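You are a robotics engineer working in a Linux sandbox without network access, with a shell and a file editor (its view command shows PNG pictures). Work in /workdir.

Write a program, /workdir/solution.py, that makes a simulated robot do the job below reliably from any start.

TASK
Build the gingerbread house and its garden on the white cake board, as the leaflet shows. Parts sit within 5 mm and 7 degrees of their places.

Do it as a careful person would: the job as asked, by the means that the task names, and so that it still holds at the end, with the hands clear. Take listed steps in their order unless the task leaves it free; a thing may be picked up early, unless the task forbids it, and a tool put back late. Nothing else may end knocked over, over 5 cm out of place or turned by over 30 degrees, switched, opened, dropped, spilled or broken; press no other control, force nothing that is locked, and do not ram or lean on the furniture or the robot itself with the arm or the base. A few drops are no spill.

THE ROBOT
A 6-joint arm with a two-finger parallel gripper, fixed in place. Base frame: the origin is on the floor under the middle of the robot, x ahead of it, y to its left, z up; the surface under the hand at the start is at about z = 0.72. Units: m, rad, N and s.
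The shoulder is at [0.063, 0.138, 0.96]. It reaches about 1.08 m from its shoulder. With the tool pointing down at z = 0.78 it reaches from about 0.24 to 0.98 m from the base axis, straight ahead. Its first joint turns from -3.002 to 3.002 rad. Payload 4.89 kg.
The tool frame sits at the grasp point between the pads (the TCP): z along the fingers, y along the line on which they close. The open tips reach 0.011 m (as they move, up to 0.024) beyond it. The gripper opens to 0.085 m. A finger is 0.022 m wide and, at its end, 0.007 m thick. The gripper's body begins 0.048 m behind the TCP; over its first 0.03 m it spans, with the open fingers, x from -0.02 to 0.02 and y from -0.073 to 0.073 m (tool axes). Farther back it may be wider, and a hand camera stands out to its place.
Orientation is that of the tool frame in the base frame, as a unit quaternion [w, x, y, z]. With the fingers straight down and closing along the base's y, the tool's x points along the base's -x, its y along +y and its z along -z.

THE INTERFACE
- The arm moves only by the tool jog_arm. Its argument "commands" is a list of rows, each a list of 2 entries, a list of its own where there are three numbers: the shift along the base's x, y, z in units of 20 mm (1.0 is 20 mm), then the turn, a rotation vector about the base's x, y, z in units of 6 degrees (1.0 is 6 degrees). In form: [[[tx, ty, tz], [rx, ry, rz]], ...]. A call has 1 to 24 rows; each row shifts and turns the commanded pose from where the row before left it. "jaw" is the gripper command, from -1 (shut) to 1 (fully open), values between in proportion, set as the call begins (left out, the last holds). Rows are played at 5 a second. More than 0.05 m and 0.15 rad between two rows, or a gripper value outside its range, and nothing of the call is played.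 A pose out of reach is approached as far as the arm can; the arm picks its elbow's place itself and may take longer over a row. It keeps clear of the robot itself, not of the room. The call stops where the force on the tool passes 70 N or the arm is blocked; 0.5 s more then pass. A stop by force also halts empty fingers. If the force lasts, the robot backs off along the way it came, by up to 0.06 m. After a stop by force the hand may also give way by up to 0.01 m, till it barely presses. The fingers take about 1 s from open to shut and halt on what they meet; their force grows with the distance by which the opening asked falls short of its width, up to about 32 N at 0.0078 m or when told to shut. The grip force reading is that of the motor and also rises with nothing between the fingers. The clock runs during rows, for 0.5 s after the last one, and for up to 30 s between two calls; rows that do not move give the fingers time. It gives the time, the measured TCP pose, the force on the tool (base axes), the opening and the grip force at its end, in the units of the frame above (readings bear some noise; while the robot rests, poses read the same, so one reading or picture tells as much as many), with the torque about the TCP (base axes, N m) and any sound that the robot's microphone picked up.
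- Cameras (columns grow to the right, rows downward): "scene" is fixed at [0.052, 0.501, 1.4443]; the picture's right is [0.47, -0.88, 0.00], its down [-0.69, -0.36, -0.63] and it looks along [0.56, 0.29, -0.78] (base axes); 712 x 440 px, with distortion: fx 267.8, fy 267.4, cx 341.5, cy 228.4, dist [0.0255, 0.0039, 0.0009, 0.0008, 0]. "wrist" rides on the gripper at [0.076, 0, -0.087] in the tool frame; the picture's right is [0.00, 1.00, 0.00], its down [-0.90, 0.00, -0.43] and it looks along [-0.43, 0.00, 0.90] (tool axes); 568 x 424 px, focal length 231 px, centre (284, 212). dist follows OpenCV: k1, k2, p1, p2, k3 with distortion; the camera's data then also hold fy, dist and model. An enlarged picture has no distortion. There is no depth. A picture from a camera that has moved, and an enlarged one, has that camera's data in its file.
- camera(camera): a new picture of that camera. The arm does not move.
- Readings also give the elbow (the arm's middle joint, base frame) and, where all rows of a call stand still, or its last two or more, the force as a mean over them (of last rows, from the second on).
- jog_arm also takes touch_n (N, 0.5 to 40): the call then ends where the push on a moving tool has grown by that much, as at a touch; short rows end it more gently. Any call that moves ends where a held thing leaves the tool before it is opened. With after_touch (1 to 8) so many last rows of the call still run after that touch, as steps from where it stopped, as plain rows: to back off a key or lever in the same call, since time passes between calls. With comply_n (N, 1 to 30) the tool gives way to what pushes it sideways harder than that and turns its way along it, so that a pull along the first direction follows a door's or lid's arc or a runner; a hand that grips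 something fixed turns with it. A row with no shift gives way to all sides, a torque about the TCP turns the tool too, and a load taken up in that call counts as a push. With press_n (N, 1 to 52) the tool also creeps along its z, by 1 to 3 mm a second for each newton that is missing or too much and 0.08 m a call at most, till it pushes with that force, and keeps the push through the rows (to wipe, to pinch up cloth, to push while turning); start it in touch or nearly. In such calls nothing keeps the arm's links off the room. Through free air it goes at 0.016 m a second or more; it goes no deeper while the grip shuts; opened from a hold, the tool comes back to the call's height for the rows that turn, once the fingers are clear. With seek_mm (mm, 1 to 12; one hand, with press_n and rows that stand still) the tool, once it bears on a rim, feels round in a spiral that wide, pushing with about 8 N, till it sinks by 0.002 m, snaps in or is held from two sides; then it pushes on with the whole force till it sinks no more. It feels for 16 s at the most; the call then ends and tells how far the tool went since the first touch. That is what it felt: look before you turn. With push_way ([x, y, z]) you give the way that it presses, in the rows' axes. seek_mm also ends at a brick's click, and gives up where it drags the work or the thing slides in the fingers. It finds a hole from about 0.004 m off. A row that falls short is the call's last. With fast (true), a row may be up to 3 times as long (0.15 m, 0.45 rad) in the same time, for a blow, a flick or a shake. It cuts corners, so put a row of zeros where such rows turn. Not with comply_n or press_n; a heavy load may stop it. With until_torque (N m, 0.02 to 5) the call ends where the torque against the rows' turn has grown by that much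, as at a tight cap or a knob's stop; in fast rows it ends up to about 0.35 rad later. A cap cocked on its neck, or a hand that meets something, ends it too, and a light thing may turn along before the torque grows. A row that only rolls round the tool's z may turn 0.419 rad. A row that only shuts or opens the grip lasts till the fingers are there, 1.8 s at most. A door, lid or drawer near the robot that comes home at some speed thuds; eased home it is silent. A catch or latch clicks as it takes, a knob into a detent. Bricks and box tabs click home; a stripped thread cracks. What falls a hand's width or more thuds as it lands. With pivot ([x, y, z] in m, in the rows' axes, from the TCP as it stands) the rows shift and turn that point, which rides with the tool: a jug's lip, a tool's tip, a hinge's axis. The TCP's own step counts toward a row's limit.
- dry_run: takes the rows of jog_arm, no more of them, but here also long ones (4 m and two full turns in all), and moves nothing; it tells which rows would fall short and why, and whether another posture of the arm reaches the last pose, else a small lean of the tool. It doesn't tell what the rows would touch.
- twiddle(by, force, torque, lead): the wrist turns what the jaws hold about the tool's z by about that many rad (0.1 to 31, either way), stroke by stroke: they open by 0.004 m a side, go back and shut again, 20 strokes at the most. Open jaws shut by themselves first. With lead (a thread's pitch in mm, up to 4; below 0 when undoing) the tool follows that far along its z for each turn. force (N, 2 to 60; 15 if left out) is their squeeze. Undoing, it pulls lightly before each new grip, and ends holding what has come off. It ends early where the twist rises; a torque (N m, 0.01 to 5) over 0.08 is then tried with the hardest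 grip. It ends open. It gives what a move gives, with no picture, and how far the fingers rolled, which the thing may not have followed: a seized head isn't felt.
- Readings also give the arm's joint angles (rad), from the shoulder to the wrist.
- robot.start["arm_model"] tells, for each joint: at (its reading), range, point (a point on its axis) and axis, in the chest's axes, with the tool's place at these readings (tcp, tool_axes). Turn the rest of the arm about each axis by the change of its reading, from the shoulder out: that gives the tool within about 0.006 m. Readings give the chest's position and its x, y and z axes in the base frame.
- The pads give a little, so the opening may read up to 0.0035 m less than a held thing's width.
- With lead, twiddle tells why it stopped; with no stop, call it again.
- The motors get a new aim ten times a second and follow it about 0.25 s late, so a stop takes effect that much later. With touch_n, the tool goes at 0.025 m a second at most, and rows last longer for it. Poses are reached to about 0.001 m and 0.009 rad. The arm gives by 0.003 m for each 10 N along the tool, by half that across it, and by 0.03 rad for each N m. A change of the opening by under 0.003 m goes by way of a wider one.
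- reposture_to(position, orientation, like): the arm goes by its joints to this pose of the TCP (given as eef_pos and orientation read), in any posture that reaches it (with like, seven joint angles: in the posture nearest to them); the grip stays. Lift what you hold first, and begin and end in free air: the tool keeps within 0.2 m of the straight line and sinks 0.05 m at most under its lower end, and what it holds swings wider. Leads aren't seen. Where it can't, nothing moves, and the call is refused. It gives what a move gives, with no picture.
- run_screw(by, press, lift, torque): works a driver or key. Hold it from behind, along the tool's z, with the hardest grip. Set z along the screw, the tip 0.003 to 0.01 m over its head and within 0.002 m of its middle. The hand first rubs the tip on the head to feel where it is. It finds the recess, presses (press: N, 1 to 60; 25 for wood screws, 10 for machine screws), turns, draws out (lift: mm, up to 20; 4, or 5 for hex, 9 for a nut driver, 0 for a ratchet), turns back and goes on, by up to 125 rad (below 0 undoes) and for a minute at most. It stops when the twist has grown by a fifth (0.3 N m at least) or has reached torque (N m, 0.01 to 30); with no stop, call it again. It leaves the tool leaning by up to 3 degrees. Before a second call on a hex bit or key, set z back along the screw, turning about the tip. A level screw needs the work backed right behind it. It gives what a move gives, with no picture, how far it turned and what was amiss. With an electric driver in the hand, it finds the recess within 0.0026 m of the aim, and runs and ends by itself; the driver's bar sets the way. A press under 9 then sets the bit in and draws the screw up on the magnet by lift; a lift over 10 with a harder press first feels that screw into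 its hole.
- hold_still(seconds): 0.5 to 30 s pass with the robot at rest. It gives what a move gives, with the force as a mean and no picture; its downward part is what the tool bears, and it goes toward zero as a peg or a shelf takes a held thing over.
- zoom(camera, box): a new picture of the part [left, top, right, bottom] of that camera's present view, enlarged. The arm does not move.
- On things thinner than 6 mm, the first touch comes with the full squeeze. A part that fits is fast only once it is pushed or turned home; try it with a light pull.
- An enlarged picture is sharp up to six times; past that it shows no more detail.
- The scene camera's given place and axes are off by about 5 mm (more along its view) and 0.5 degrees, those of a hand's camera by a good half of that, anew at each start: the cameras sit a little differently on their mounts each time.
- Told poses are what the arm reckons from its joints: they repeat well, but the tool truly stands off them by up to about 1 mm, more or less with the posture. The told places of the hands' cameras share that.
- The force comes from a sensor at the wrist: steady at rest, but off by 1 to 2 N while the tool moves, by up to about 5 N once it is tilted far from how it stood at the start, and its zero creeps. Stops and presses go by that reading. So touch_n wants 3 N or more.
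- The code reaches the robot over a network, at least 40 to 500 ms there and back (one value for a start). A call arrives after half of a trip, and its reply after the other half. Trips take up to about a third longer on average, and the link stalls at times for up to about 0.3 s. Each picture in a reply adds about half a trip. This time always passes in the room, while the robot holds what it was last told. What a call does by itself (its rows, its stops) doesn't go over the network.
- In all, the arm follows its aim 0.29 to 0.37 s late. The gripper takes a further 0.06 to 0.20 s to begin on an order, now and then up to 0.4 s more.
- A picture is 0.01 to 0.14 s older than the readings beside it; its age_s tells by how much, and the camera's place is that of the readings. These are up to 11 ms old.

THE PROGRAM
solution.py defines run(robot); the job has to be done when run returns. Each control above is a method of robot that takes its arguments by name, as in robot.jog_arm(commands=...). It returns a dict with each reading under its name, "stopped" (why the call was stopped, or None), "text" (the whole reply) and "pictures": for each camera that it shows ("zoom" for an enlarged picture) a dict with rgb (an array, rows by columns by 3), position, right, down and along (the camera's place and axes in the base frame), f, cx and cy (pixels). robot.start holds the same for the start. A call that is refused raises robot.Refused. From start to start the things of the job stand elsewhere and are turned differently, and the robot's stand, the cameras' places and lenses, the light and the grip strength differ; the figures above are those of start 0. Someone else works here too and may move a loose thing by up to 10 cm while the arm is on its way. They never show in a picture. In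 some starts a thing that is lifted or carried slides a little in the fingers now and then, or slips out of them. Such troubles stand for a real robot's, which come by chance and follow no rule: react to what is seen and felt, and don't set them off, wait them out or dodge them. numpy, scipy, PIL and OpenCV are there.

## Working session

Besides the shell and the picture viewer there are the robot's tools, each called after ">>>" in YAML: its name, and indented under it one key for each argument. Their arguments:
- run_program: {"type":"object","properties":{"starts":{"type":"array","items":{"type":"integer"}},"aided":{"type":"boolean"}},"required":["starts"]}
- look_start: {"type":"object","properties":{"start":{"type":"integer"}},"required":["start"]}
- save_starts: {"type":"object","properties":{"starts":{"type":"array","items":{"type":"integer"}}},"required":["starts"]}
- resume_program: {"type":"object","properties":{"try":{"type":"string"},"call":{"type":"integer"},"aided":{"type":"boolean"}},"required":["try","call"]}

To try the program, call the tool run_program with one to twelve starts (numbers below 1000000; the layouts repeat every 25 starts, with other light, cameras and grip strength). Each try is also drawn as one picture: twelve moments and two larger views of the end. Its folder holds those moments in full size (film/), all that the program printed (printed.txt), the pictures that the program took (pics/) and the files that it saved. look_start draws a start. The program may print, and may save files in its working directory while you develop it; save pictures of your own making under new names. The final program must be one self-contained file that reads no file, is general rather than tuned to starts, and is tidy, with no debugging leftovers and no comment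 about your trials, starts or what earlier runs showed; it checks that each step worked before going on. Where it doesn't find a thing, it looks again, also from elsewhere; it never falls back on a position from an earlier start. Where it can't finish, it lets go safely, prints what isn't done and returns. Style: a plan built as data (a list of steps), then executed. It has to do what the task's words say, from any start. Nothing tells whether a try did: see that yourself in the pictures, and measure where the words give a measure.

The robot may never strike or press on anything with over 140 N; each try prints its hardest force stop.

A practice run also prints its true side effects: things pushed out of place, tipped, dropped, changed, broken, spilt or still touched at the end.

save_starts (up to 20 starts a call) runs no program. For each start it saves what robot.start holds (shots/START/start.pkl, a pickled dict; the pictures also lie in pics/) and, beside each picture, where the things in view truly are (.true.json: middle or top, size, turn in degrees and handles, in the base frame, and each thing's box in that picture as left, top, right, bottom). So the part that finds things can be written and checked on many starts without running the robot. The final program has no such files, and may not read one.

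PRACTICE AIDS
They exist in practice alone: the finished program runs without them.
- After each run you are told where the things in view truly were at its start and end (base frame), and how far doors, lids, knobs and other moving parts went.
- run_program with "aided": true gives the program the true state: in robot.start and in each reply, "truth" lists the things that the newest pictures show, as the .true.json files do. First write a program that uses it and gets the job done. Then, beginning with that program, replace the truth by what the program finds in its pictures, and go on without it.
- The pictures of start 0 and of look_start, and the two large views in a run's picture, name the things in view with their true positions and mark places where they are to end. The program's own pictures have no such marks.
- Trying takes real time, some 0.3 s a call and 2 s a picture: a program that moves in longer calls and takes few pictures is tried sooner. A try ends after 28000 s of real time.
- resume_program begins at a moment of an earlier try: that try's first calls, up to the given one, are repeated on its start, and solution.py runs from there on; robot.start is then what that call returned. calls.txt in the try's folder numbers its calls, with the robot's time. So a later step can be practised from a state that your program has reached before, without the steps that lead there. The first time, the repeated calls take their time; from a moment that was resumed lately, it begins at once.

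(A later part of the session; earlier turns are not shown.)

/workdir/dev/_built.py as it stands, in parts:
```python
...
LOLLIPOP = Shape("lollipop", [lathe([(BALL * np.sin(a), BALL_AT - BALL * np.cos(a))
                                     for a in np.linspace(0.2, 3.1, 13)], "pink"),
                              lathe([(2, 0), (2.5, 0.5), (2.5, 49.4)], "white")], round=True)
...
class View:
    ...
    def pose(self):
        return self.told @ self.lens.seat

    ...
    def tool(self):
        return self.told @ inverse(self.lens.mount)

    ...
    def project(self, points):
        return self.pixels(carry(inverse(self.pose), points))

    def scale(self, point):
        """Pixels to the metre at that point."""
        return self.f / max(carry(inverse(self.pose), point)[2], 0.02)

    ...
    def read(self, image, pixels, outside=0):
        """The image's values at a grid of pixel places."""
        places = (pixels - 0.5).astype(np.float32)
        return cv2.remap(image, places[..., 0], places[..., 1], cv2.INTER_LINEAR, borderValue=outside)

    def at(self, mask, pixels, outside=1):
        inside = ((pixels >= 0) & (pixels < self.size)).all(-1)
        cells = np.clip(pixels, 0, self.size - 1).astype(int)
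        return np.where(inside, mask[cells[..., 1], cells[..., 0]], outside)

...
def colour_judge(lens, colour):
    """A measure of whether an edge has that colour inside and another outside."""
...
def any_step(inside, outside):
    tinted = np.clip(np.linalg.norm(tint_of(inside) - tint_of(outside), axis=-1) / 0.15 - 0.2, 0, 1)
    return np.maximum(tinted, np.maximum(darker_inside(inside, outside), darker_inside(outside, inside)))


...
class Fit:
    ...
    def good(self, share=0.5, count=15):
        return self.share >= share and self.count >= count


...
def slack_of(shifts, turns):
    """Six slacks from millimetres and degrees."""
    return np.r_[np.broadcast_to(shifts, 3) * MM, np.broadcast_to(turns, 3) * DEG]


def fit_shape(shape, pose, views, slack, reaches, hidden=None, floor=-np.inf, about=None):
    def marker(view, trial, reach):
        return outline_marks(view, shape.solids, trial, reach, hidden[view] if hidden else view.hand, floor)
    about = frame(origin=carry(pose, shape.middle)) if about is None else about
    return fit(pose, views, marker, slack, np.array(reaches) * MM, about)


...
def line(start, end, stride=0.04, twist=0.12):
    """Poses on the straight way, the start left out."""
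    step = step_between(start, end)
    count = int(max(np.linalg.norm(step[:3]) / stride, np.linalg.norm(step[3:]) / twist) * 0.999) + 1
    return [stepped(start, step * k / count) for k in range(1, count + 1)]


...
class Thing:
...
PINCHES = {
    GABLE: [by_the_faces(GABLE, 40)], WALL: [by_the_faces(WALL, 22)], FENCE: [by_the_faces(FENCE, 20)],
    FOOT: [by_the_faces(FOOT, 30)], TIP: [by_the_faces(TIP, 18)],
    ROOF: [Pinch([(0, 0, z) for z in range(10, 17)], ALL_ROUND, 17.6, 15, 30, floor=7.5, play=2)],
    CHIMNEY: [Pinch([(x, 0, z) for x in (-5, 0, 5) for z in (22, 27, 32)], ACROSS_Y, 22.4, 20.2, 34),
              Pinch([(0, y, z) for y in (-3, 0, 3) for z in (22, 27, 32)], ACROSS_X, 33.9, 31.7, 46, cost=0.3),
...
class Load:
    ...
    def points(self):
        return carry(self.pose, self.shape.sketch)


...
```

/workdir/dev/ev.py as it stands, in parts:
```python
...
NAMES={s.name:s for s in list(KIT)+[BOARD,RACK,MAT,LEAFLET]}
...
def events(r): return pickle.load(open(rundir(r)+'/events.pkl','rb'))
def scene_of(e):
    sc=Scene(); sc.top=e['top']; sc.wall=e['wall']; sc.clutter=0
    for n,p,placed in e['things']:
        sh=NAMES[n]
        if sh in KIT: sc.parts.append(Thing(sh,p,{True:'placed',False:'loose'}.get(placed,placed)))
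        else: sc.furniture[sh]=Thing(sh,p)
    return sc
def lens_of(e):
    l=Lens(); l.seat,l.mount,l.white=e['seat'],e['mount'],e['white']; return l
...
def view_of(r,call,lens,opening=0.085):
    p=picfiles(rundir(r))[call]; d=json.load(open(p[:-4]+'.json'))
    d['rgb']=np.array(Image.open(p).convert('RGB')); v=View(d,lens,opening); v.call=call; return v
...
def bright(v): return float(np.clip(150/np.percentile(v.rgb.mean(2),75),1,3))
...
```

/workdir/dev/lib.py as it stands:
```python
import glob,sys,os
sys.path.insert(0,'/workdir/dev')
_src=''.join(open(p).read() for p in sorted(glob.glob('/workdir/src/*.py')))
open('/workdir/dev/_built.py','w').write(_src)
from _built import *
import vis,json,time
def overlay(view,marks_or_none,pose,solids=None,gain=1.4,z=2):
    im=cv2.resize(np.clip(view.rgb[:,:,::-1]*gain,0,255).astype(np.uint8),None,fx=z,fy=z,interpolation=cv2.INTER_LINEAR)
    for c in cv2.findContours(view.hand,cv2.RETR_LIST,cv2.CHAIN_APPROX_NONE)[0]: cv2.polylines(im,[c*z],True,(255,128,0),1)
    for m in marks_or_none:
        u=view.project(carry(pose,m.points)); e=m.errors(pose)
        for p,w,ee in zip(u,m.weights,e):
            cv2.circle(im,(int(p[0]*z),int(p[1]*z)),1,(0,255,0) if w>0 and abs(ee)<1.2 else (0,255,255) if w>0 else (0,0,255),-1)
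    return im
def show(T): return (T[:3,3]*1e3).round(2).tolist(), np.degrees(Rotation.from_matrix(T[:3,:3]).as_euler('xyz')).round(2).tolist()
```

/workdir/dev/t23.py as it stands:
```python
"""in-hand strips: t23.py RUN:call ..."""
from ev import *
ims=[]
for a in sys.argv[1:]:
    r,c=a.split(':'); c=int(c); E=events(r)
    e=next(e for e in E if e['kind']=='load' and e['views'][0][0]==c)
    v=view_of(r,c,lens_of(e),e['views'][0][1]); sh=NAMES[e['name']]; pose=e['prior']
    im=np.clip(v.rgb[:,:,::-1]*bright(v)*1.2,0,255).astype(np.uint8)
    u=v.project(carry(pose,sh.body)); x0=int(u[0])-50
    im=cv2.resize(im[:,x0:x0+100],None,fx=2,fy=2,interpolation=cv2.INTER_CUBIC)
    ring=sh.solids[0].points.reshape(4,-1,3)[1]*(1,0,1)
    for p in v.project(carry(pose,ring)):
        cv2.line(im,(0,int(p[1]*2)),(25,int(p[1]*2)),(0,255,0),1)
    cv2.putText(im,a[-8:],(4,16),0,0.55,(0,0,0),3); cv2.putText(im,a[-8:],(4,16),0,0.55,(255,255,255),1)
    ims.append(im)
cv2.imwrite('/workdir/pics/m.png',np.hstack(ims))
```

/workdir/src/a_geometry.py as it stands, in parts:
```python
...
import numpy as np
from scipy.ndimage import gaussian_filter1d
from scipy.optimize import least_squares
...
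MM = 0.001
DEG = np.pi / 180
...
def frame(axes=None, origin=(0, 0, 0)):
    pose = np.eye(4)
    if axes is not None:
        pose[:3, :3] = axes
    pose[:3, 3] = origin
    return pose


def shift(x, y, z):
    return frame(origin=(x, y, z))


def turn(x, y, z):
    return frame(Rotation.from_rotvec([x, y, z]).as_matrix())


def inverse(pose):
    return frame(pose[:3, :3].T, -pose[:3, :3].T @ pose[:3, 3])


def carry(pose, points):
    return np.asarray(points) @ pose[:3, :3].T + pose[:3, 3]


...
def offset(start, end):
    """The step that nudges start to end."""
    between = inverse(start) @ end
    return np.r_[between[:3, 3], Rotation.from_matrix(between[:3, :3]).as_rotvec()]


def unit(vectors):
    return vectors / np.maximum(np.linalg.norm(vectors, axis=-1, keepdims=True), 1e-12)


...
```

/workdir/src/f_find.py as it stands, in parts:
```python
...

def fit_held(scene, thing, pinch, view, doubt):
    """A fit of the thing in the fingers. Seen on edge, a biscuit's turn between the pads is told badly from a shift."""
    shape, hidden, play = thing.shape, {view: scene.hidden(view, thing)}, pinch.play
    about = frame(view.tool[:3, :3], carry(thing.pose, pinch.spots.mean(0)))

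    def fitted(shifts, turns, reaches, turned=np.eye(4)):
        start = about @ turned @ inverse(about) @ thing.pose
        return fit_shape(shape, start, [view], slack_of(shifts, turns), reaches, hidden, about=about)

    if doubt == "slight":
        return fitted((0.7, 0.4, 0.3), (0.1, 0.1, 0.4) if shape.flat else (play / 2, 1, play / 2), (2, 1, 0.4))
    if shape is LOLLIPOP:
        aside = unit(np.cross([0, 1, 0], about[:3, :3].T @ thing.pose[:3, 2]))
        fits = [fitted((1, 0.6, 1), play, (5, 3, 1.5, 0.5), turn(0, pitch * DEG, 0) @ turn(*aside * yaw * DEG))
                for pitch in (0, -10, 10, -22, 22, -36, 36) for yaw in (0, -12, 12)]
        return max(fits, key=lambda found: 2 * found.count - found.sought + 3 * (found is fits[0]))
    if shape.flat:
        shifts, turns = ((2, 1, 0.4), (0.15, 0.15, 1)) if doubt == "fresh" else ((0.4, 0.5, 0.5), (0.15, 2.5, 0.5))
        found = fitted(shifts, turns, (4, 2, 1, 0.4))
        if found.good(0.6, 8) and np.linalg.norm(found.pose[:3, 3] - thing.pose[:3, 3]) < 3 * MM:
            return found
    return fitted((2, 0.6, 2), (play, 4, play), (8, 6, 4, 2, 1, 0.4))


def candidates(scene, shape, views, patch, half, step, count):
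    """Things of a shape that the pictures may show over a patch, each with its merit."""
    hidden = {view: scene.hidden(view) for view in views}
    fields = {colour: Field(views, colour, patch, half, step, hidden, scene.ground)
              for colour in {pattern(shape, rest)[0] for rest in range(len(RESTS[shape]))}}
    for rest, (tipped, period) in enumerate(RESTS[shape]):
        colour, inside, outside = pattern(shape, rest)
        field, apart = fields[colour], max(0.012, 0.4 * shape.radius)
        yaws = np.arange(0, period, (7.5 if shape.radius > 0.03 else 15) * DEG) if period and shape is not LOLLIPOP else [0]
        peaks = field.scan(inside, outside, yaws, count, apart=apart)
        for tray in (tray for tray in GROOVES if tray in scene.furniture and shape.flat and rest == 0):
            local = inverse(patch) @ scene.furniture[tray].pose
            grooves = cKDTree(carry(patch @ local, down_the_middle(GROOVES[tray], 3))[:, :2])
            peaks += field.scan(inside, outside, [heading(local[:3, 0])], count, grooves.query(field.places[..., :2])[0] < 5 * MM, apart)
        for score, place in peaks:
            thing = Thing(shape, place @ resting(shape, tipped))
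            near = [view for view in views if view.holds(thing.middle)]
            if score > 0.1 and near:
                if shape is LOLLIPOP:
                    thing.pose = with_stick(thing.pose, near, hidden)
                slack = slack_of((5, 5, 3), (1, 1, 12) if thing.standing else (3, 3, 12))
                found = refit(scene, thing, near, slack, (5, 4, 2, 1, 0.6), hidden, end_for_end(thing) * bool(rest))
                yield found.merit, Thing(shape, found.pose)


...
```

View /workdir/pics/m.png

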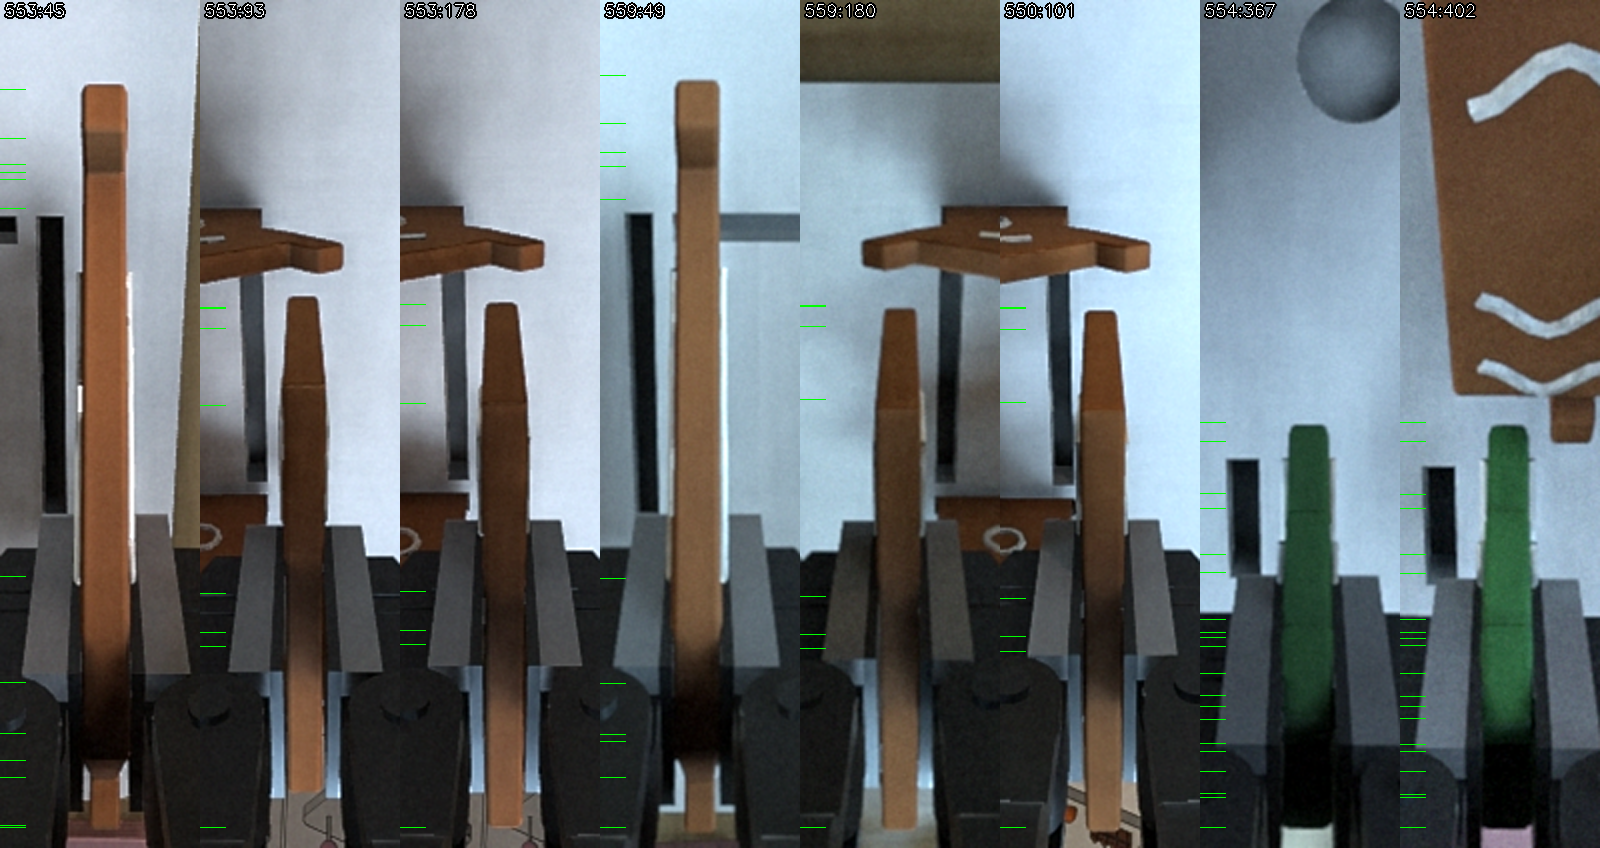

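```bash
cd /workdir; cp -r src old/src_026; grep -n -B8 -A6 "left the tool" runs/015_start50/log.txt | cut -c1-200 | head -40
python3 - <<'EOF'
import re
p='/workdir/src/f_find.py'; s=open(p).read()
old=s[s.index('def fit_held('):s.index('def candidates(')]
new='''SLIDES = np.stack(np.meshgrid(np.arange(-3, 3.1, 0.3) * MM, np.arange(-6, 15, 0.3) * MM, np.arange(-12, 12.1, 0.3) * DEG), -1)
SLIDES = SLIDES.reshape(-1, 3).astype(np.float32)       # along the pads, out of the fingers, and round between them


def corners_in_sight(outline, eye):
    """Which corners of a biscuit's outline (x, z) an eye in its plane can see."""
    contour, shares = (outline / MM).astype(np.float32), np.linspace(0.02, 0.7, 60)[:, None]
    return np.array([all(cv2.pointPolygonTest(contour, tuple(point / MM), False) < 0
                         for point in corner + shares * (eye - corner)) for corner in outline])


def slide_of(thing, view, about, bumped):
    """How a biscuit has slid and turned between the pads, by where its corners show along its edge."""
    outline = thing.shape.solids[0].points.reshape(4, -1, 3)[1] * (1, 0, 1)
    seen = corners_in_sight(outline[:, ::2], carry(inverse(thing.pose), view.pose[:3, 3])[::2])
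    pixels = view.project(carry(thing.pose, outline[seen]))
    order, rows = pixels[:, 1].argsort(), np.arange(0, view.size[1], 0.5)
    band = np.interp(rows, pixels[order, 1], pixels[order, 0]) + np.linspace(-1, 1, 9)[:, None] * MM * view.scale(thing.middle)
    profile = view.read(view.rgb, np.stack(np.broadcast_arrays(band, rows), -1)).mean(0)
    smooth = gaussian_filter1d(profile, 2, axis=0)
    slope = np.linalg.norm(gaussian_filter1d(profile, 2, axis=0, order=1), axis=1)
    contrast = slope / (smooth.mean(1) + 10)
    steps = slope / maximum_filter1d(slope, 13) * np.clip((contrast - 0.006) / 0.015, 0, 1) * (abs(rows - rows.mean()) < rows.mean() - 3)
    above, below = np.roll(smooth, 5, 0), np.roll(smooth, -5, 0)
    judge = colour_judge(view.lens, thing.shape.colour)
    near, far = (steps * np.maximum(judge(inside, outside), 0.5 * any_step(inside, outside) + 0.2)
                 for inside, outside in ((below, above), (above, below)))
    x, y, z = carry(inverse(about) @ thing.pose, outline).T.astype(np.float32)[..., None]
    cos, sin = np.cos(SLIDES[:, 2]), np.sin(SLIDES[:, 2])
    x, z = x * cos + z * sin + SLIDES[:, 0], z * cos - x * sin + SLIDES[:, 1]
    down, depth = (a * x + b * y + c * z + d for a, b, c, d in (inverse(view.pose) @ about)[1:3].astype(np.float32))
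    places = np.clip(2 * (view.centre[1] + view.f * down / depth) + 0.5, 0, len(rows) - 1).astype(int)
    creases = places[seen][order[1:-1]]
    score = near[places.min(0)] + far[places.max(0)] + 0.7 * steps[creases].sum(0) / max(len(creases), 1) ** 0.7
    usual = np.array([0.8 * MM, 2 * MM, (2 if bumped else 0.7) * DEG])
    score -= 0.1 * np.log1p((SLIDES / usual) ** 2).sum(1)
    still = (abs(SLIDES) < (1.6 * MM, 0.4 * MM, 0.4 * DEG)).all(1)
    along, out, angle = SLIDES[score.argmax()] * (score.max() > score[still].max() + (0.2 if bumped else 0.45))
    return shift(along, 0, out) @ turn(0, angle, 0)


def fit_held(scene, thing, pinch, view, doubt):
    """A fit of the thing in the fingers; the doubt is "fresh" after the grasp, "bumped" after a touch, or "slight"."""
    shape, hidden, play = thing.shape, {view: scene.hidden(view, thing)}, pinch.play
    about = frame(view.tool[:3, :3], carry(thing.pose, pinch.spots.mean(0)))

    def fitted(shifts, turns, reaches, change=np.eye(4)):
        start = about @ change @ inverse(about) @ thing.pose
        return fit_shape(shape, start, [view], slack_of(shifts, turns), reaches, hidden, about=about)

    if shape.flat:
        slide = slide_of(thing, view, about, doubt == "bumped")
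        if doubt == "fresh":
            return fitted((2, 1, 0.4), (0.15, 0.15, 1), (2, 1, 0.4), slide)
        return fitted((0.7, 0.4, 0.3), (0.1, 0.1, 0.4), (2, 1, 0.4), slide)
    if doubt == "slight":
        found = fitted((0.7, 0.4, 0.3), (play / 2, 1, play / 2), (2, 1, 0.4))
        if found.good(0.7, 8):
            return found
    if shape is LOLLIPOP:
        aside = unit(np.cross([0, 1, 0], about[:3, :3].T @ thing.pose[:3, 2]))
        fits = [fitted((1, 0.6, 1), play, (5, 3, 1.5, 0.5), turn(0, pitch * DEG, 0) @ turn(*aside * yaw * DEG))
                for pitch in (0, -10, 10, -22, 22, -36, 36) for yaw in (0, -12, 12)]
        return max(fits, key=lambda found: 2 * found.count - found.sought + 3 * (found is fits[0]))
    return fitted((2, 0.6, 2), (play, 4, play), (8, 6, 4, 2, 1, 0.4))


'''
s=s.replace(old,new); open(p,'w').write(s)
p='/workdir/src/a_geometry.py'; s=open(p).read()
s=s.replace('import gaussian_filter1d','import gaussian_filter1d, maximum_filter1d'); open(p,'w').write(s)
EOF
cd dev; cat > t24.py <<'EOF'
"""slides of all logged in-hand pictures, each against the pose at the grasp"""
from ev import *
for r in sorted(glob.glob('/workdir/runs/%s*'%sys.argv[1])):
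    E=events(r); out=[]; first=None; quiet=0
    for e in E:
        if e['kind']=='attempt': first=None; n=0
        if e['kind']=='load' and NAMES[e['name']].flat:
            c,op=e['views'][0]; v=view_of(r,c,lens_of(e),op); sh=NAMES[e['name']]
            if first is None: first=inverse(v.tool)@e['prior']
            th=Thing(sh,v.tool@first); pinch=PINCHES[sh][0]
            about=frame(v.tool[:3,:3],carry(th.pose,pinch.spots.mean(0)))
            t=time.time(); s=slide_of(th,v,about,n>1); n+=1; dt=time.time()-t
            o=offset(np.eye(4),s); f=fit_held(scene_of(e),th,pinch,v,'bumped' if n>2 else 'fresh')
            first=inverse(v.tool)@f.pose
            if abs(o).max()>0: out.append('%d%s(%.1f %.1f %.1f|%.2f)'%(c,e['name'][:1],o[0]*1e3,o[2]*1e3,o[4]/DEG,f.share))
            else: quiet+=1
    print(r[-12:],'quiet',quiet,*out)
print(dt)
EOF
python3 t24.py 026
```

```text
690-STEP left tree tip c1933 t3722
691-   refit c1935 tree tip merit 0.95 share 1.00 n 75 moved [0.46, 0.47, -0.58] [0.1, 0.2, 0.7]
692-   plan cpu 0.4 from [672.0, 364.0, 765.0] up 1.00 lean 0>0 cost 0.17 hold [-0.0, 0.0, 81.9] [180.0, 0.0, 180.0] 
693-      c1936 t3730 follow 1 {'jaw': 12.0} z 862.0 F [0.5, -0.3, 2.0] open 11.7 sq 0.1 
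694-   refit c1938 tree tip merit 0.98 share 1.00 n 177 moved [-0.62, -0.34, 0.1] [0.4, -0.1, 0.8]
695-      c1940 t3738 follow 8 {'touch_n': 5} z 809.2 F [0.3, 0.3, 1.0] open 11.7 sq 0.0 
696-      c1941 t3739 follow 1 {'jaw': 4.0} z 809.2 F [-0.1, -0.2, 0.9] open 5.9 sq 8.6 
697-      !! heard: crash
698:      c1943 t3747 follow 22 {} z 836.8 F [-0.4, -0.1, 1.0] open 3.1 sq 0.1 stopped in row 22: the held thing left the tool; the commanded pose is now the measured on
699:   TROUBLE Trouble stopped in row 22: the held thing left the tool; the commanded pose is now the measured one
700-      c1944 t3748 follow 1 {'jaw': 4.0} z 837.0 F [-0.2, -0.3, 0.9] open 3.1 sq 0.1 
701-      c1947 t3754 follow 1 {'jaw': 85.0} z 926.2 F [-0.4, 0.0, 0.8] open 84.6 sq 0.1 
702-   search_round c1950 [383.0, 525.0, 793.0] 0.13 found [] leads 0
703-   search_round c1954 [737.0, 52.0, 719.0] 0.14 found [] leads 0
704-   search_round c1958 [609.0, 179.0, 719.0] 0.14 found [] leads 0
705-   search_round c1962 [482.0, 306.0, 719.0] 0.14 found [] leads 0
--
1281-   refit c3535 orange gumdrop merit 0.55 share 0.63 n 59 moved [-0.08, 0.07, -0.01] [0.0, 0.1, -0.1]
1282-      c3537 t6824 follow 7 {'touch_n': 5} z 760.7 F [-0.2, 0.4, 0.6] open 27.7 sq 0.0 
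1283-      c3538 t6825 follow 1 {'jaw': 15.0} z 760.7 F [-0.2, 0.4, 0.8] open 17.2 sq 6.0 
1284-   load c3541 share 0.32 n 6 grip pt [0.0, 0.0, 0.0] turn(tool) [0.0, 0.0, 0.0] foot(world) [0.0, 0.0, 0.0]
1285-   board c3541 share 0.12 n 14 [0.0, 0.0, 0.0] [0.0, 0.0, 0.0] False
1286-   TROUBLE Trouble the cake board was not where it had been
1287-      c3542 t6832 follow 1 {'jaw': 15.0} z 787.4 F [-0.4, 0.3, 0.5] open 17.2 sq 5.6 
1288-   load c3544 share 0.00 n 0 grip pt [0.0, 0.0, 0.0] turn(tool) [0.0, 0.0, 0.0] foot(world) [0.0, 0.0, 0.0]
1289:      c3545 t6837 follow 1 {} z 777.8 F [0.0, 0.5, 0.6] open 14.4 sq 0.0 stopped in row 1: the held thing left the tool; the commanded pose is now the measured one
1290-      c3546 t6839 follow 6 {'touch_n': 4} z 767.3 F [0.1, 0.3, 0.3] open 15.2 sq 2.0 stopped in row 6: the force on the tool changed by as much as was asked; the commanded pos
1291-      c3547 t6840 follow 8 {'touch_n': 3} z 766.7 F [0.0, 0.3, 0.7] open 15.2 sq 2.1 stopped in row 3: the force on the tool changed by as much as was asked; the commanded pos
1292-   load c3549 share 0.11 n 2 grip pt [0.0, 0.0, 0.0] turn(tool) [0.0, 0.0, 0.0] foot(world) [0.0, 0.0, 0.0]
1293-      c3551 t6845 follow 5 {'touch_n': 4} z 766.3 F [-0.3, 0.7, 0.9] open 15.6 sq 2.0 stopped in row 5: the force on the tool changed by as much as was asked; the commanded pos
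1294-      c3552 t6847 follow 7 {'touch_n': 3} z 766.5 F [-0.3, 0.3, 0.7] open 15.6 sq 2.3 stopped in row 3: the force on the tool changed by as much as was asked; the commanded pos
1295-   load c3554 share 0.12 n 2 grip pt [0.0, 0.0, 0.0] turn(tool) [0.0, 0.0, 0.0] foot(world) [0.0, 0.0, 0.0]
026_start550 quiet 8 129w(0.3 1.5 0.6|0.89) 131w(-0.3 1.2 0.0|0.88) 140w(-0.0 -0.0 10.5|0.90) 149w(-1.5 -0.6 10.5|0.92) 157w(-0.6 0.9 2.7|0.93) 164w(-0.6 0.3 2.4|1.00) 170w(-0.3 -1.5 3.6|0.99) 282w(-0.3 -0.0 0.9|0.93)
026_start553 quiet 10 93w(-0.0 6.9 0.9|0.91) 112w(-0.0 4.5 0.0|0.83) 123w(0.3 -0.6 0.9|0.85)
026_start554 quiet 12 404t(-0.3 -0.9 -5.4|0.84)
026_start559 quiet 16 56g(0.3 0.3 -0.6|1.00) 70g(-0.6 0.9 3.9|1.00) 156g(0.3 0.3 -1.5|1.00) 208w(0.3 2.7 0.6|0.94) 235w(-0.0 -0.0 0.9|0.93) 253w(-0.0 -0.0 0.6|1.00)
0.012546777725219727
```

```bash
cd /workdir/dev; python3 t24.py 025; python3 t24.py 024;  python3 t24.py 023; python3 t24.py 022; python3 t23.py 554:402 554:404 559:154 559:156 559:206 559:208 559:56 026_start550:129
```

```text
023_start550 quiet 7 130w(-0.6 -1.2 1.5|0.98)
023_start551 quiet 7 84g(1.2 -2.1 0.3|0.91)
023_start552 quiet 30 122g(-0.6 3.0 0.3|0.99) 168w(-0.0 -5.1 0.3|1.00) 192w(-1.2 1.8 1.2|0.98) 467t(0.6 -0.6 0.6|1.00) 488t(0.6 -0.3 0.9|1.00) 501t(0.3 -0.9 -1.2|0.99) 524t(-0.6 4.8 0.9|1.00) 552t(-0.0 2.1 -0.6|0.85) 588t(-0.3 -0.0 -0.6|0.87)
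023_start553 quiet 15 381t(0.6 -0.3 2.1|0.89) 386t(-1.8 -0.3 -0.6|0.96) 397t(-1.2 -0.9 2.4|0.98) 402t(-0.3 -1.2 3.3|1.00) 406t(-0.3 6.9 -2.1|0.65)
023_start554 quiet 6 104g(-0.9 -2.7 2.7|0.98) 126w(0.3 -1.5 0.3|1.00)
023_start558 quiet 8 52g(0.3 0.6 -1.8|1.00) 127w(3.0 -2.1 1.5|0.88)
023_start559 quiet 8
023_start562 quiet 26 369t(-0.3 1.8 -0.6|0.96) 377t(-0.0 0.9 -0.6|0.91) 437t(-0.3 -0.3 0.9|0.91) 511t(-1.2 3.0 0.0|0.96) 534t(-0.9 1.5 -0.3|0.99)
0.07407021522521973Traceback (most recent call last):
  File "/workdir/dev/t24.py", line 4, in <module>
    E=events(r); out=[]; first=None; quiet=0
  File "/workdir/dev/ev.py", line 7, in events
    def events(r): return pickle.load(open(rundir(r)+'/events.pkl','rb'))
                                      ~~~~^^^^^^^^^^^^^^^^^^^^^^^^^^^^^^
FileNotFoundError: [Errno 2] No such file or directory: '/workdir/runs/025_start550/events.pkl'
Traceback (most recent call last):
  File "/workdir/dev/t24.py", line 4, in <module>
    E=events(r); out=[]; first=None; quiet=0
  File "/workdir/dev/ev.py", line 7, in events
    def events(r): return pickle.load(open(rundir(r)+'/events.pkl','rb'))
                                      ~~~~^^^^^^^^^^^^^^^^^^^^^^^^^^^^^^
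FileNotFoundError: [Errno 2] No such file or directory: '/workdir/runs/024_start550/events.pkl'
Traceback (most recent call last):
  File "/workdir/dev/t24.py", line 4, in <module>
    E=events(r); out=[]; first=None; quiet=0
  File "/workdir/dev/ev.py", line 7, in events
    def events(r): return pickle.load(open(rundir(r)+'/events.pkl','rb'))
                                      ~~~~^^^^^^^^^^^^^^^^^^^^^^^^^^^^^^
FileNotFoundError: [Errno 2] No such file or directory: '/workdir/runs/022_start300/events.pkl'
```

View /workdir/pics/m.png

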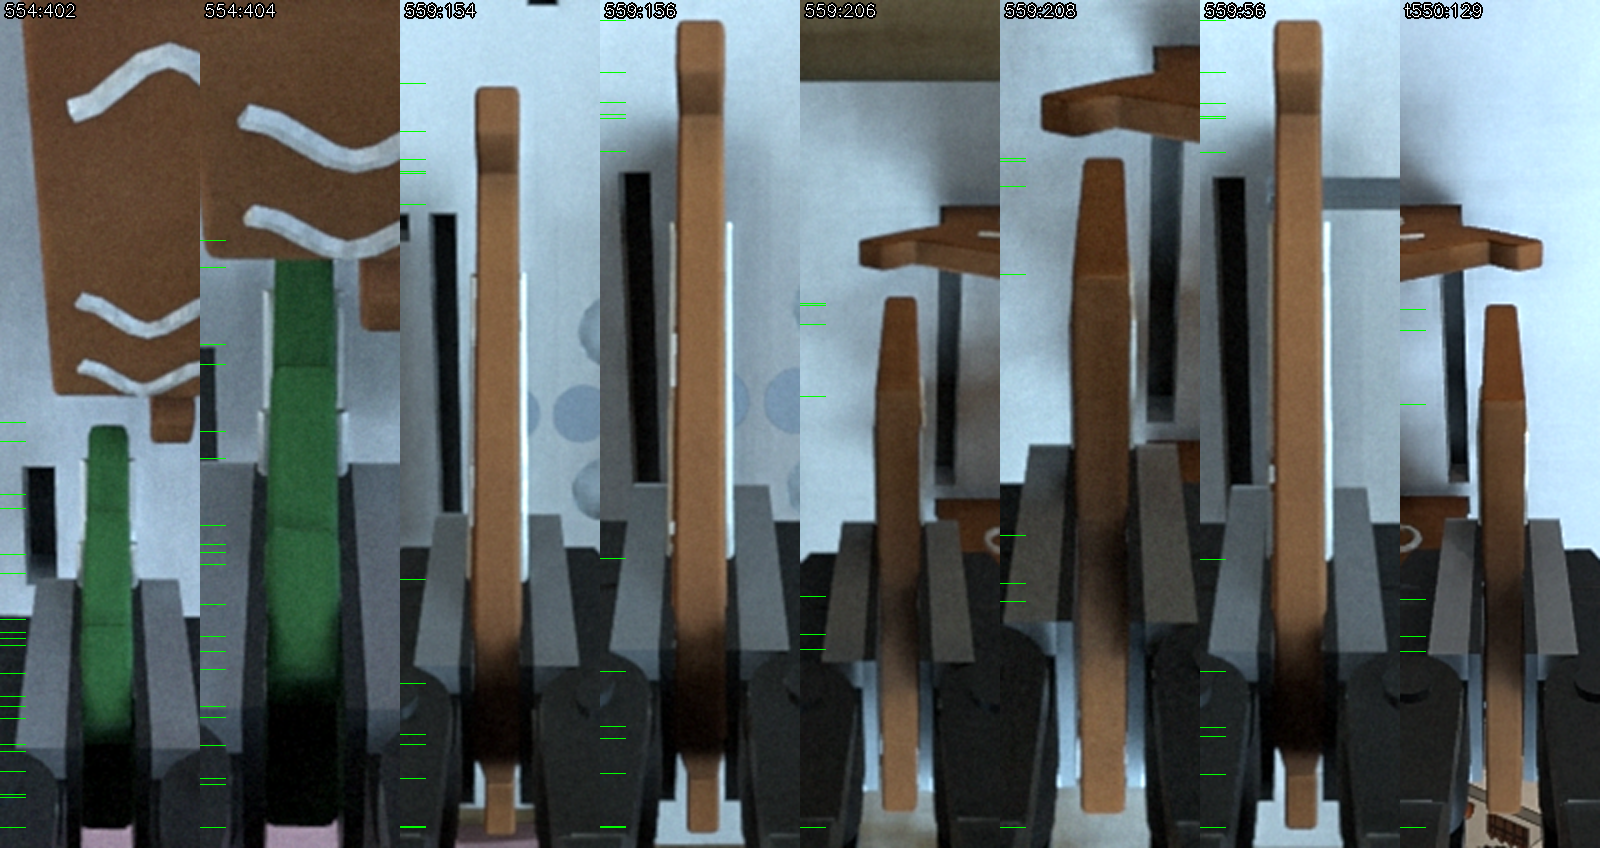

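```bash
cd /workdir/dev; cat > t25.py <<'EOF'
"""offsets of the corners of held biscuits (mm across the ray; + = towards the far end)"""
from ev import *
from collections import defaultdict
res=defaultdict(list)
for r in sorted(glob.glob('/workdir/runs/02[3-9]*')+glob.glob('/workdir/runs/0[3-9]*')):
    if not os.path.exists(r+'/events.pkl'): continue
    E=events(r); seen_steps=set()
    for e in E:
        if e['kind']=='attempt': n=0 if e['step'] not in seen_steps else 9; seen_steps.add(e['step'])
        if e['kind']=='load' and NAMES[e['name']].flat:
            n+=1
            if n!=1: continue
            c,op=e['views'][0]; v=view_of(r,c,lens_of(e),op); sh=NAMES[e['name']]; pose=e['prior']
            outline=sh.solids[0].points.reshape(4,-1,3)[1]*(1,0,1)
            seen=corners_in_sight(outline[:,::2],carry(inverse(pose),v.pose[:3,3])[::2])
            P=carry(e['fitted'],outline[seen]); px=v.project(carry(pose,outline[seen])); px[:,0]=v.project(P)[:,0]
            order=px[:,1].argsort(); row=[]
            for k in order:
                sc=v.scale(P[k])*MM; rows=px[k,1]+np.arange(-2*sc,2*sc,0.25)
                band=px[k,0]+np.linspace(-1,1,9)[:,None]*sc
                prof=v.read(v.rgb,np.stack(np.broadcast_arrays(band,rows),-1)).mean(0)
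                sl=np.linalg.norm(gaussian_filter1d(prof,4,axis=0,order=1),axis=1)*2/(prof.mean()+10)
                j=sl.argmax(); cosang=v.f/np.hypot(v.f,px[k,1]-v.centre[1])
                row.append((tuple((outline[seen][k]*1e3).round(1)[::2]),(rows[j]-px[k,1])/sc*cosang,sl[j]))
            side=np.sign(row[0][0][0])
            res[sh.name].append((r[-3:]+':%d'%c,[((x*side,z),d,s) for (x,z),d,s in row]))
for name,L in res.items():
    print(name,len(L)); D=defaultdict(list)
    for tag,row in L:
        for k,d,s in row: D[(round(float(k[0]),1),float(k[1]))].append((d-row[0][1],s,d))
    for k,a in D.items():
        a=np.array(a); print('   ',k,'n',len(a),'rel median %.2f mad %.2f'%(np.median(a[:,0]),1.5*np.median(abs(a[:,0]-np.median(a[:,0])))),'abs %.2f sd %.2f'%(np.median(a[:,2]),1.5*np.median(abs(a[:,2]-np.median(a[:,2])))),'contrast',np.percentile(a[:,1],[10,50,90]).round(3))
EOF
python3 t25.py
```

```text
gable 24
    (69.2, 58.3) n 24 rel median 0.00 mad 0.00 abs 0.15 sd 0.80 contrast [0.169 0.208 0.311]
    (63.7, 63.1) n 24 rel median -0.06 mad 0.23 abs -0.13 sd 0.94 contrast [0.038 0.066 0.077]
    (57.5, 56.7) n 24 rel median -0.27 mad 0.12 abs -0.07 sd 0.73 contrast [0.049 0.091 0.138]
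    (0.0, 105.0) n 24 rel median 0.83 mad 0.53 abs 1.11 sd 0.61 contrast [0.065 0.181 0.478]
    (-57.5, 56.7) n 19 rel median 0.24 mad 0.53 abs 0.45 sd 0.39 contrast [0.056 0.089 0.264]
    (-63.7, 63.1) n 19 rel median 0.51 mad 0.50 abs 0.79 sd 0.57 contrast [0.027 0.091 0.157]
    (50.0, 0.0) n 1 rel median 0.00 mad 0.00 abs 0.36 sd 0.00 contrast [0.312 0.312 0.312]
wall 20
    (39.0, 14.0) n 20 rel median 0.00 mad 0.00 abs 0.17 sd 0.65 contrast [0.083 0.162 0.226]
    (35.0, 0.0) n 18 rel median -0.15 mad 0.12 abs -0.21 sd 0.83 contrast [0.066 0.129 0.238]
    (39.0, 60.0) n 20 rel median 0.43 mad 0.27 abs 0.45 sd 0.96 contrast [0.02  0.047 0.063]
    (-39.0, 60.0) n 20 rel median 0.04 mad 0.62 abs -0.22 sd 0.58 contrast [0.031 0.09  0.202]
tree foot 8
    (24.7, 20.5) n 8 rel median 0.00 mad 0.00 abs -0.18 sd 0.89 contrast [0.094 0.276 0.441]
    (19.7, 38.5) n 8 rel median 0.30 mad 0.26 abs 0.44 sd 0.74 contrast [0.019 0.032 0.056]
    (13.5, 55.5) n 8 rel median 0.60 mad 0.52 abs 0.71 sd 0.62 contrast [0.021 0.029 0.038]
    (8.0, 67.0) n 8 rel median 0.78 mad 0.70 abs 0.61 sd 0.52 contrast [0.063 0.086 0.112]
    (3.4, 67.0) n 8 rel median -0.97 mad 0.58 abs -1.20 sd 0.54 contrast [0.049 0.14  0.313]
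    (-3.4, 67.0) n 8 rel median 1.35 mad 1.33 abs 1.31 sd 0.39 contrast [0.017 0.036 0.187]
    (-8.0, 67.0) n 8 rel median 0.14 mad 0.66 abs 0.11 sd 0.40 contrast [0.364 0.459 0.546]
tree tip 3
    (25.0, 6.2) n 3 rel median 0.00 mad 0.00 abs -1.49 sd 0.25 contrast [0.131 0.155 0.243]
    (19.7, 24.5) n 3 rel median 0.69 mad 1.87 abs -0.18 sd 0.89 contrast [0.009 0.014 0.017]
    (14.7, 41.5) n 3 rel median 0.86 mad 1.92 abs -0.27 sd 0.54 contrast [0.016 0.022 0.029]
    (8.7, 59.5) n 3 rel median 0.85 mad 2.41 abs -0.64 sd 0.14 contrast [0.021 0.028 0.039]
    (-0.0, 75.0) n 3 rel median 0.15 mad 1.84 abs -0.70 sd 0.95 contrast [0.224 0.364 0.505]
```

```bash
cd /workdir; python3 - <<'EOF'
p='/workdir/src/f_find.py'; s=open(p).read()
old=s[s.index('def slide_of('):s.index('def fit_held(')]
new='''def edge_steps(view, colour, pixels, scale, covered):
    """For every half row, how surely a strip through those pixels has its upper end, its lower end or a crease there."""
    rows, pixels = np.arange(0, view.size[1], 0.5), pixels[pixels[:, 1].argsort()]
    columns = np.interp(rows, pixels[:, 1], pixels[:, 0]) + np.linspace(-1, 1, 9)[:, None] * MM * scale
    strip = np.stack(np.broadcast_arrays(columns, rows), -1)
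    profile = view.read(view.rgb, strip).mean(0)
    smooth = gaussian_filter1d(profile, 2, axis=0)
    slope = np.linalg.norm(gaussian_filter1d(profile, 2, axis=0, order=1), axis=1)
    steps = slope / (maximum_filter1d(slope, 13) + 1e-9) * np.clip(slope / (smooth.mean(1) + 10) / 0.015 - 0.4, 0, 1)
    above, below, judge = np.roll(smooth, 5, 0), np.roll(smooth, -5, 0), colour_judge(view.lens, colour)
    upper, lower = (steps * np.maximum(judge(inside, outside), 0.5 * any_step(inside, outside) + 0.2)
                    for inside, outside in ((below, above), (above, below)))
    unseen = maximum_filter1d(view.at(covered, strip[4]), 9, mode="constant", cval=1) > 0
    leeway = 2 * int(MM * scale) + 1
    return [np.where(unseen, 0.6, maximum_filter1d(each, width)) for each, width in ((upper, 1), (lower, leeway), (steps, leeway))]


def slide_of(thing, view, about, hidden, bumped):
    """How a biscuit has slid and turned between the pads, by where its corners show along its edge."""
    outline = thing.shape.solids[0].points.reshape(4, -1, 3)[1] * (1, 0, 1)
    seen = corners_in_sight(outline[:, ::2], carry(inverse(thing.pose), view.pose[:3, 3])[::2])
    pixels = view.project(carry(thing.pose, outline[seen]))
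    upper, lower, crease = edge_steps(view, thing.shape.colour, pixels, view.scale(thing.middle), hidden & (1 - view.hand))
    x, y, z = carry(inverse(about) @ thing.pose, outline).T.astype(np.float32)[..., None]
    cos, sin = np.cos(SLIDES[:, 2]), np.sin(SLIDES[:, 2])
    x, z = x * cos + z * sin + SLIDES[:, 0], z * cos - x * sin + SLIDES[:, 1]
    down, depth = (a * x + b * y + c * z + d for a, b, c, d in (inverse(view.pose) @ about)[1:3].astype(np.float32))
    rows = np.clip(2 * (view.centre[1] + view.f * down / depth) + 0.5, 0, len(upper) - 1).astype(int)
    between = rows[seen][pixels[:, 1].argsort()[1:-1]]
    score = upper[rows.min(0)] + lower[rows.max(0)] + 0.7 * crease[between].sum(0) / max(len(between), 1) ** 0.7
    score -= 0.1 * np.log1p((SLIDES / (0.8 * MM, 2 * MM, (2 if bumped else 0.5) * DEG)) ** 2).sum(1)
    still = (abs(SLIDES) < (1.6 * MM, 0.4 * MM, 0.4 * DEG)).all(1)
    along, out, angle = SLIDES[score.argmax()] * (score.max() > score[still].max() + (0.15 if bumped else 0.3))
    return shift(along, 0, out) @ turn(0, angle, 0)


'''
s=s.replace(old,new).replace('slide_of(thing, view, about, doubt == "bumped")','slide_of(thing, view, about, hidden[view], doubt == "bumped")'); open(p,'w').write(s)
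p='/workdir/dev/t24.py'; s=open(p).read()
s=s.replace('slide_of(th,v,about,n>1)','slide_of(th,v,about,scene_of(e).hidden(v,th),n>1)').replace("    E=events(r); out","    if not os.path.exists(r+'/events.pkl'): continue\n    E=events(r); out"); open(p,'w').write(s)
EOF
cd dev; python3 t24.py 02
```

```text
023_start550 quiet 7 77g(-0.6 -5.1 0.0|0.84)
023_start551 quiet 7 84g(1.2 -2.1 0.0|0.91)
023_start552 quiet 32 122g(-0.6 3.0 0.0|0.99) 168w(-0.0 -4.8 0.0|1.00) 192w(-1.2 1.8 0.9|0.98) 446t(-0.0 -0.6 1.5|0.87) 449t(-0.3 -3.3 0.0|0.96) 524t(0.6 3.3 0.0|1.00) 556t(-0.0 1.2 -0.6|0.92)
023_start553 quiet 16 386t(-0.0 -1.8 0.6|1.00) 397t(-0.0 -1.5 1.2|1.00) 402t(-0.0 -2.7 3.3|0.96) 406t(0.3 4.8 -2.1|0.90)
023_start554 quiet 7 101g(-1.5 -1.2 0.0|0.85)
023_start558 quiet 8 119w(-0.0 -3.0 0.3|0.94) 127w(1.5 0.9 2.7|0.89)
023_start559 quiet 8
023_start562 quiet 27 377t(0.3 -0.3 -1.8|0.95) 381t(-0.3 -3.3 1.5|0.85) 437t(-0.0 -0.6 0.9|0.89) 511t(-0.0 0.9 -0.6|0.96)
026_start550 quiet 10 129w(1.8 -3.9 0.0|0.96) 140w(0.3 -5.1 12.0|0.66) 149w(0.6 -4.5 6.6|0.61) 157w(-0.0 -1.2 2.7|0.60) 164w(-0.3 -0.3 2.1|0.57) 170w(-0.3 -0.9 1.8|0.61)
026_start553 quiet 10 93w(-0.0 6.6 0.3|0.87) 112w(-0.3 4.2 0.6|0.89) 129w(-0.0 -0.3 0.6|0.87)
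026_start554 quiet 12 436t(-2.7 0.3 -0.3|0.61)
026_start559 quiet 18 70g(-0.9 0.9 9.0|0.98) 208w(0.6 2.1 0.0|0.94) 235w(-0.3 0.6 1.2|0.92) 392w(1.8 -4.2 -1.2|0.77)
0.025051593780517578
```

```bash
cd /workdir/dev; cat > t23.py <<'EOF'
"""in-hand strips with the slide estimate (left ticks: before, right ticks: after): t23.py RUN:call ..."""
from ev import *
ims=[]
for a in sys.argv[1:]:
    r,c=a.split(':'); c=int(c); E=events(r)
    e=next(e for e in E if e['kind']=='load' and e['views'][0][0]==c)
    v=view_of(r,c,lens_of(e),e['views'][0][1]); sh=NAMES[e['name']]; pose=e['prior']
    th=Thing(sh,pose); about=frame(v.tool[:3,:3],carry(th.pose,PINCHES[sh][0].spots.mean(0))); hid=scene_of(e).hidden(v,th)
    s=slide_of(th,v,about,hid,False); o=offset(np.eye(4),s); print(a,(o[[0,2]]*1e3).round(1),round(o[4]/DEG,1))
    im=np.clip(v.rgb[:,:,::-1]*bright(v)*1.2,0,255).astype(np.uint8)
    cov=(hid&(1-v.hand))>0; im[cov]=im[cov]*0.6+np.array([100,0,0])
    u=v.project(carry(pose,sh.body)); x0=int(u[0])-50
    im=cv2.resize(im[:,x0:x0+100],None,fx=2,fy=2,interpolation=cv2.INTER_CUBIC)
    ring=sh.solids[0].points.reshape(4,-1,3)[1]*(1,0,1); ring=ring[corners_in_sight(ring[:,::2],carry(inverse(pose),v.pose[:3,3])[::2])]
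    for p in v.project(carry(pose,ring)): cv2.line(im,(40,int(p[1]*2)),(75,int(p[1]*2)),(0,255,0),1)
    for p in v.project(carry(about@s@inverse(about)@pose,ring)): cv2.line(im,(125,int(p[1]*2)),(160,int(p[1]*2)),(0,255,255),1)
    cv2.putText(im,a[-8:],(4,16),0,0.55,(0,0,0),3); cv2.putText(im,a[-8:],(4,16),0,0.55,(255,255,255),1)
    ims.append(im)
cv2.imwrite('/workdir/pics/m.png',np.hstack(ims))
EOF
python3 t23.py 026_start550:129 023_start550:77 023_start552:168 559:70 559:392 554:436 023_start558:119 023_start552:449
```

```text
026_start550:129 [ 1.8 -3.9] 0.0
023_start550:77 [-0.6 -5.1] 0.0
023_start552:168 [-0.  -4.8] 0.0
559:70 [-0.   4.5] 0.0
559:392 [ 1.8 -4.2] -1.2
554:436 [-2.7  0.3] -0.3
023_start558:119 [-0. -3.] 0.3
023_start552:449 [0. 0.] 0.0
```

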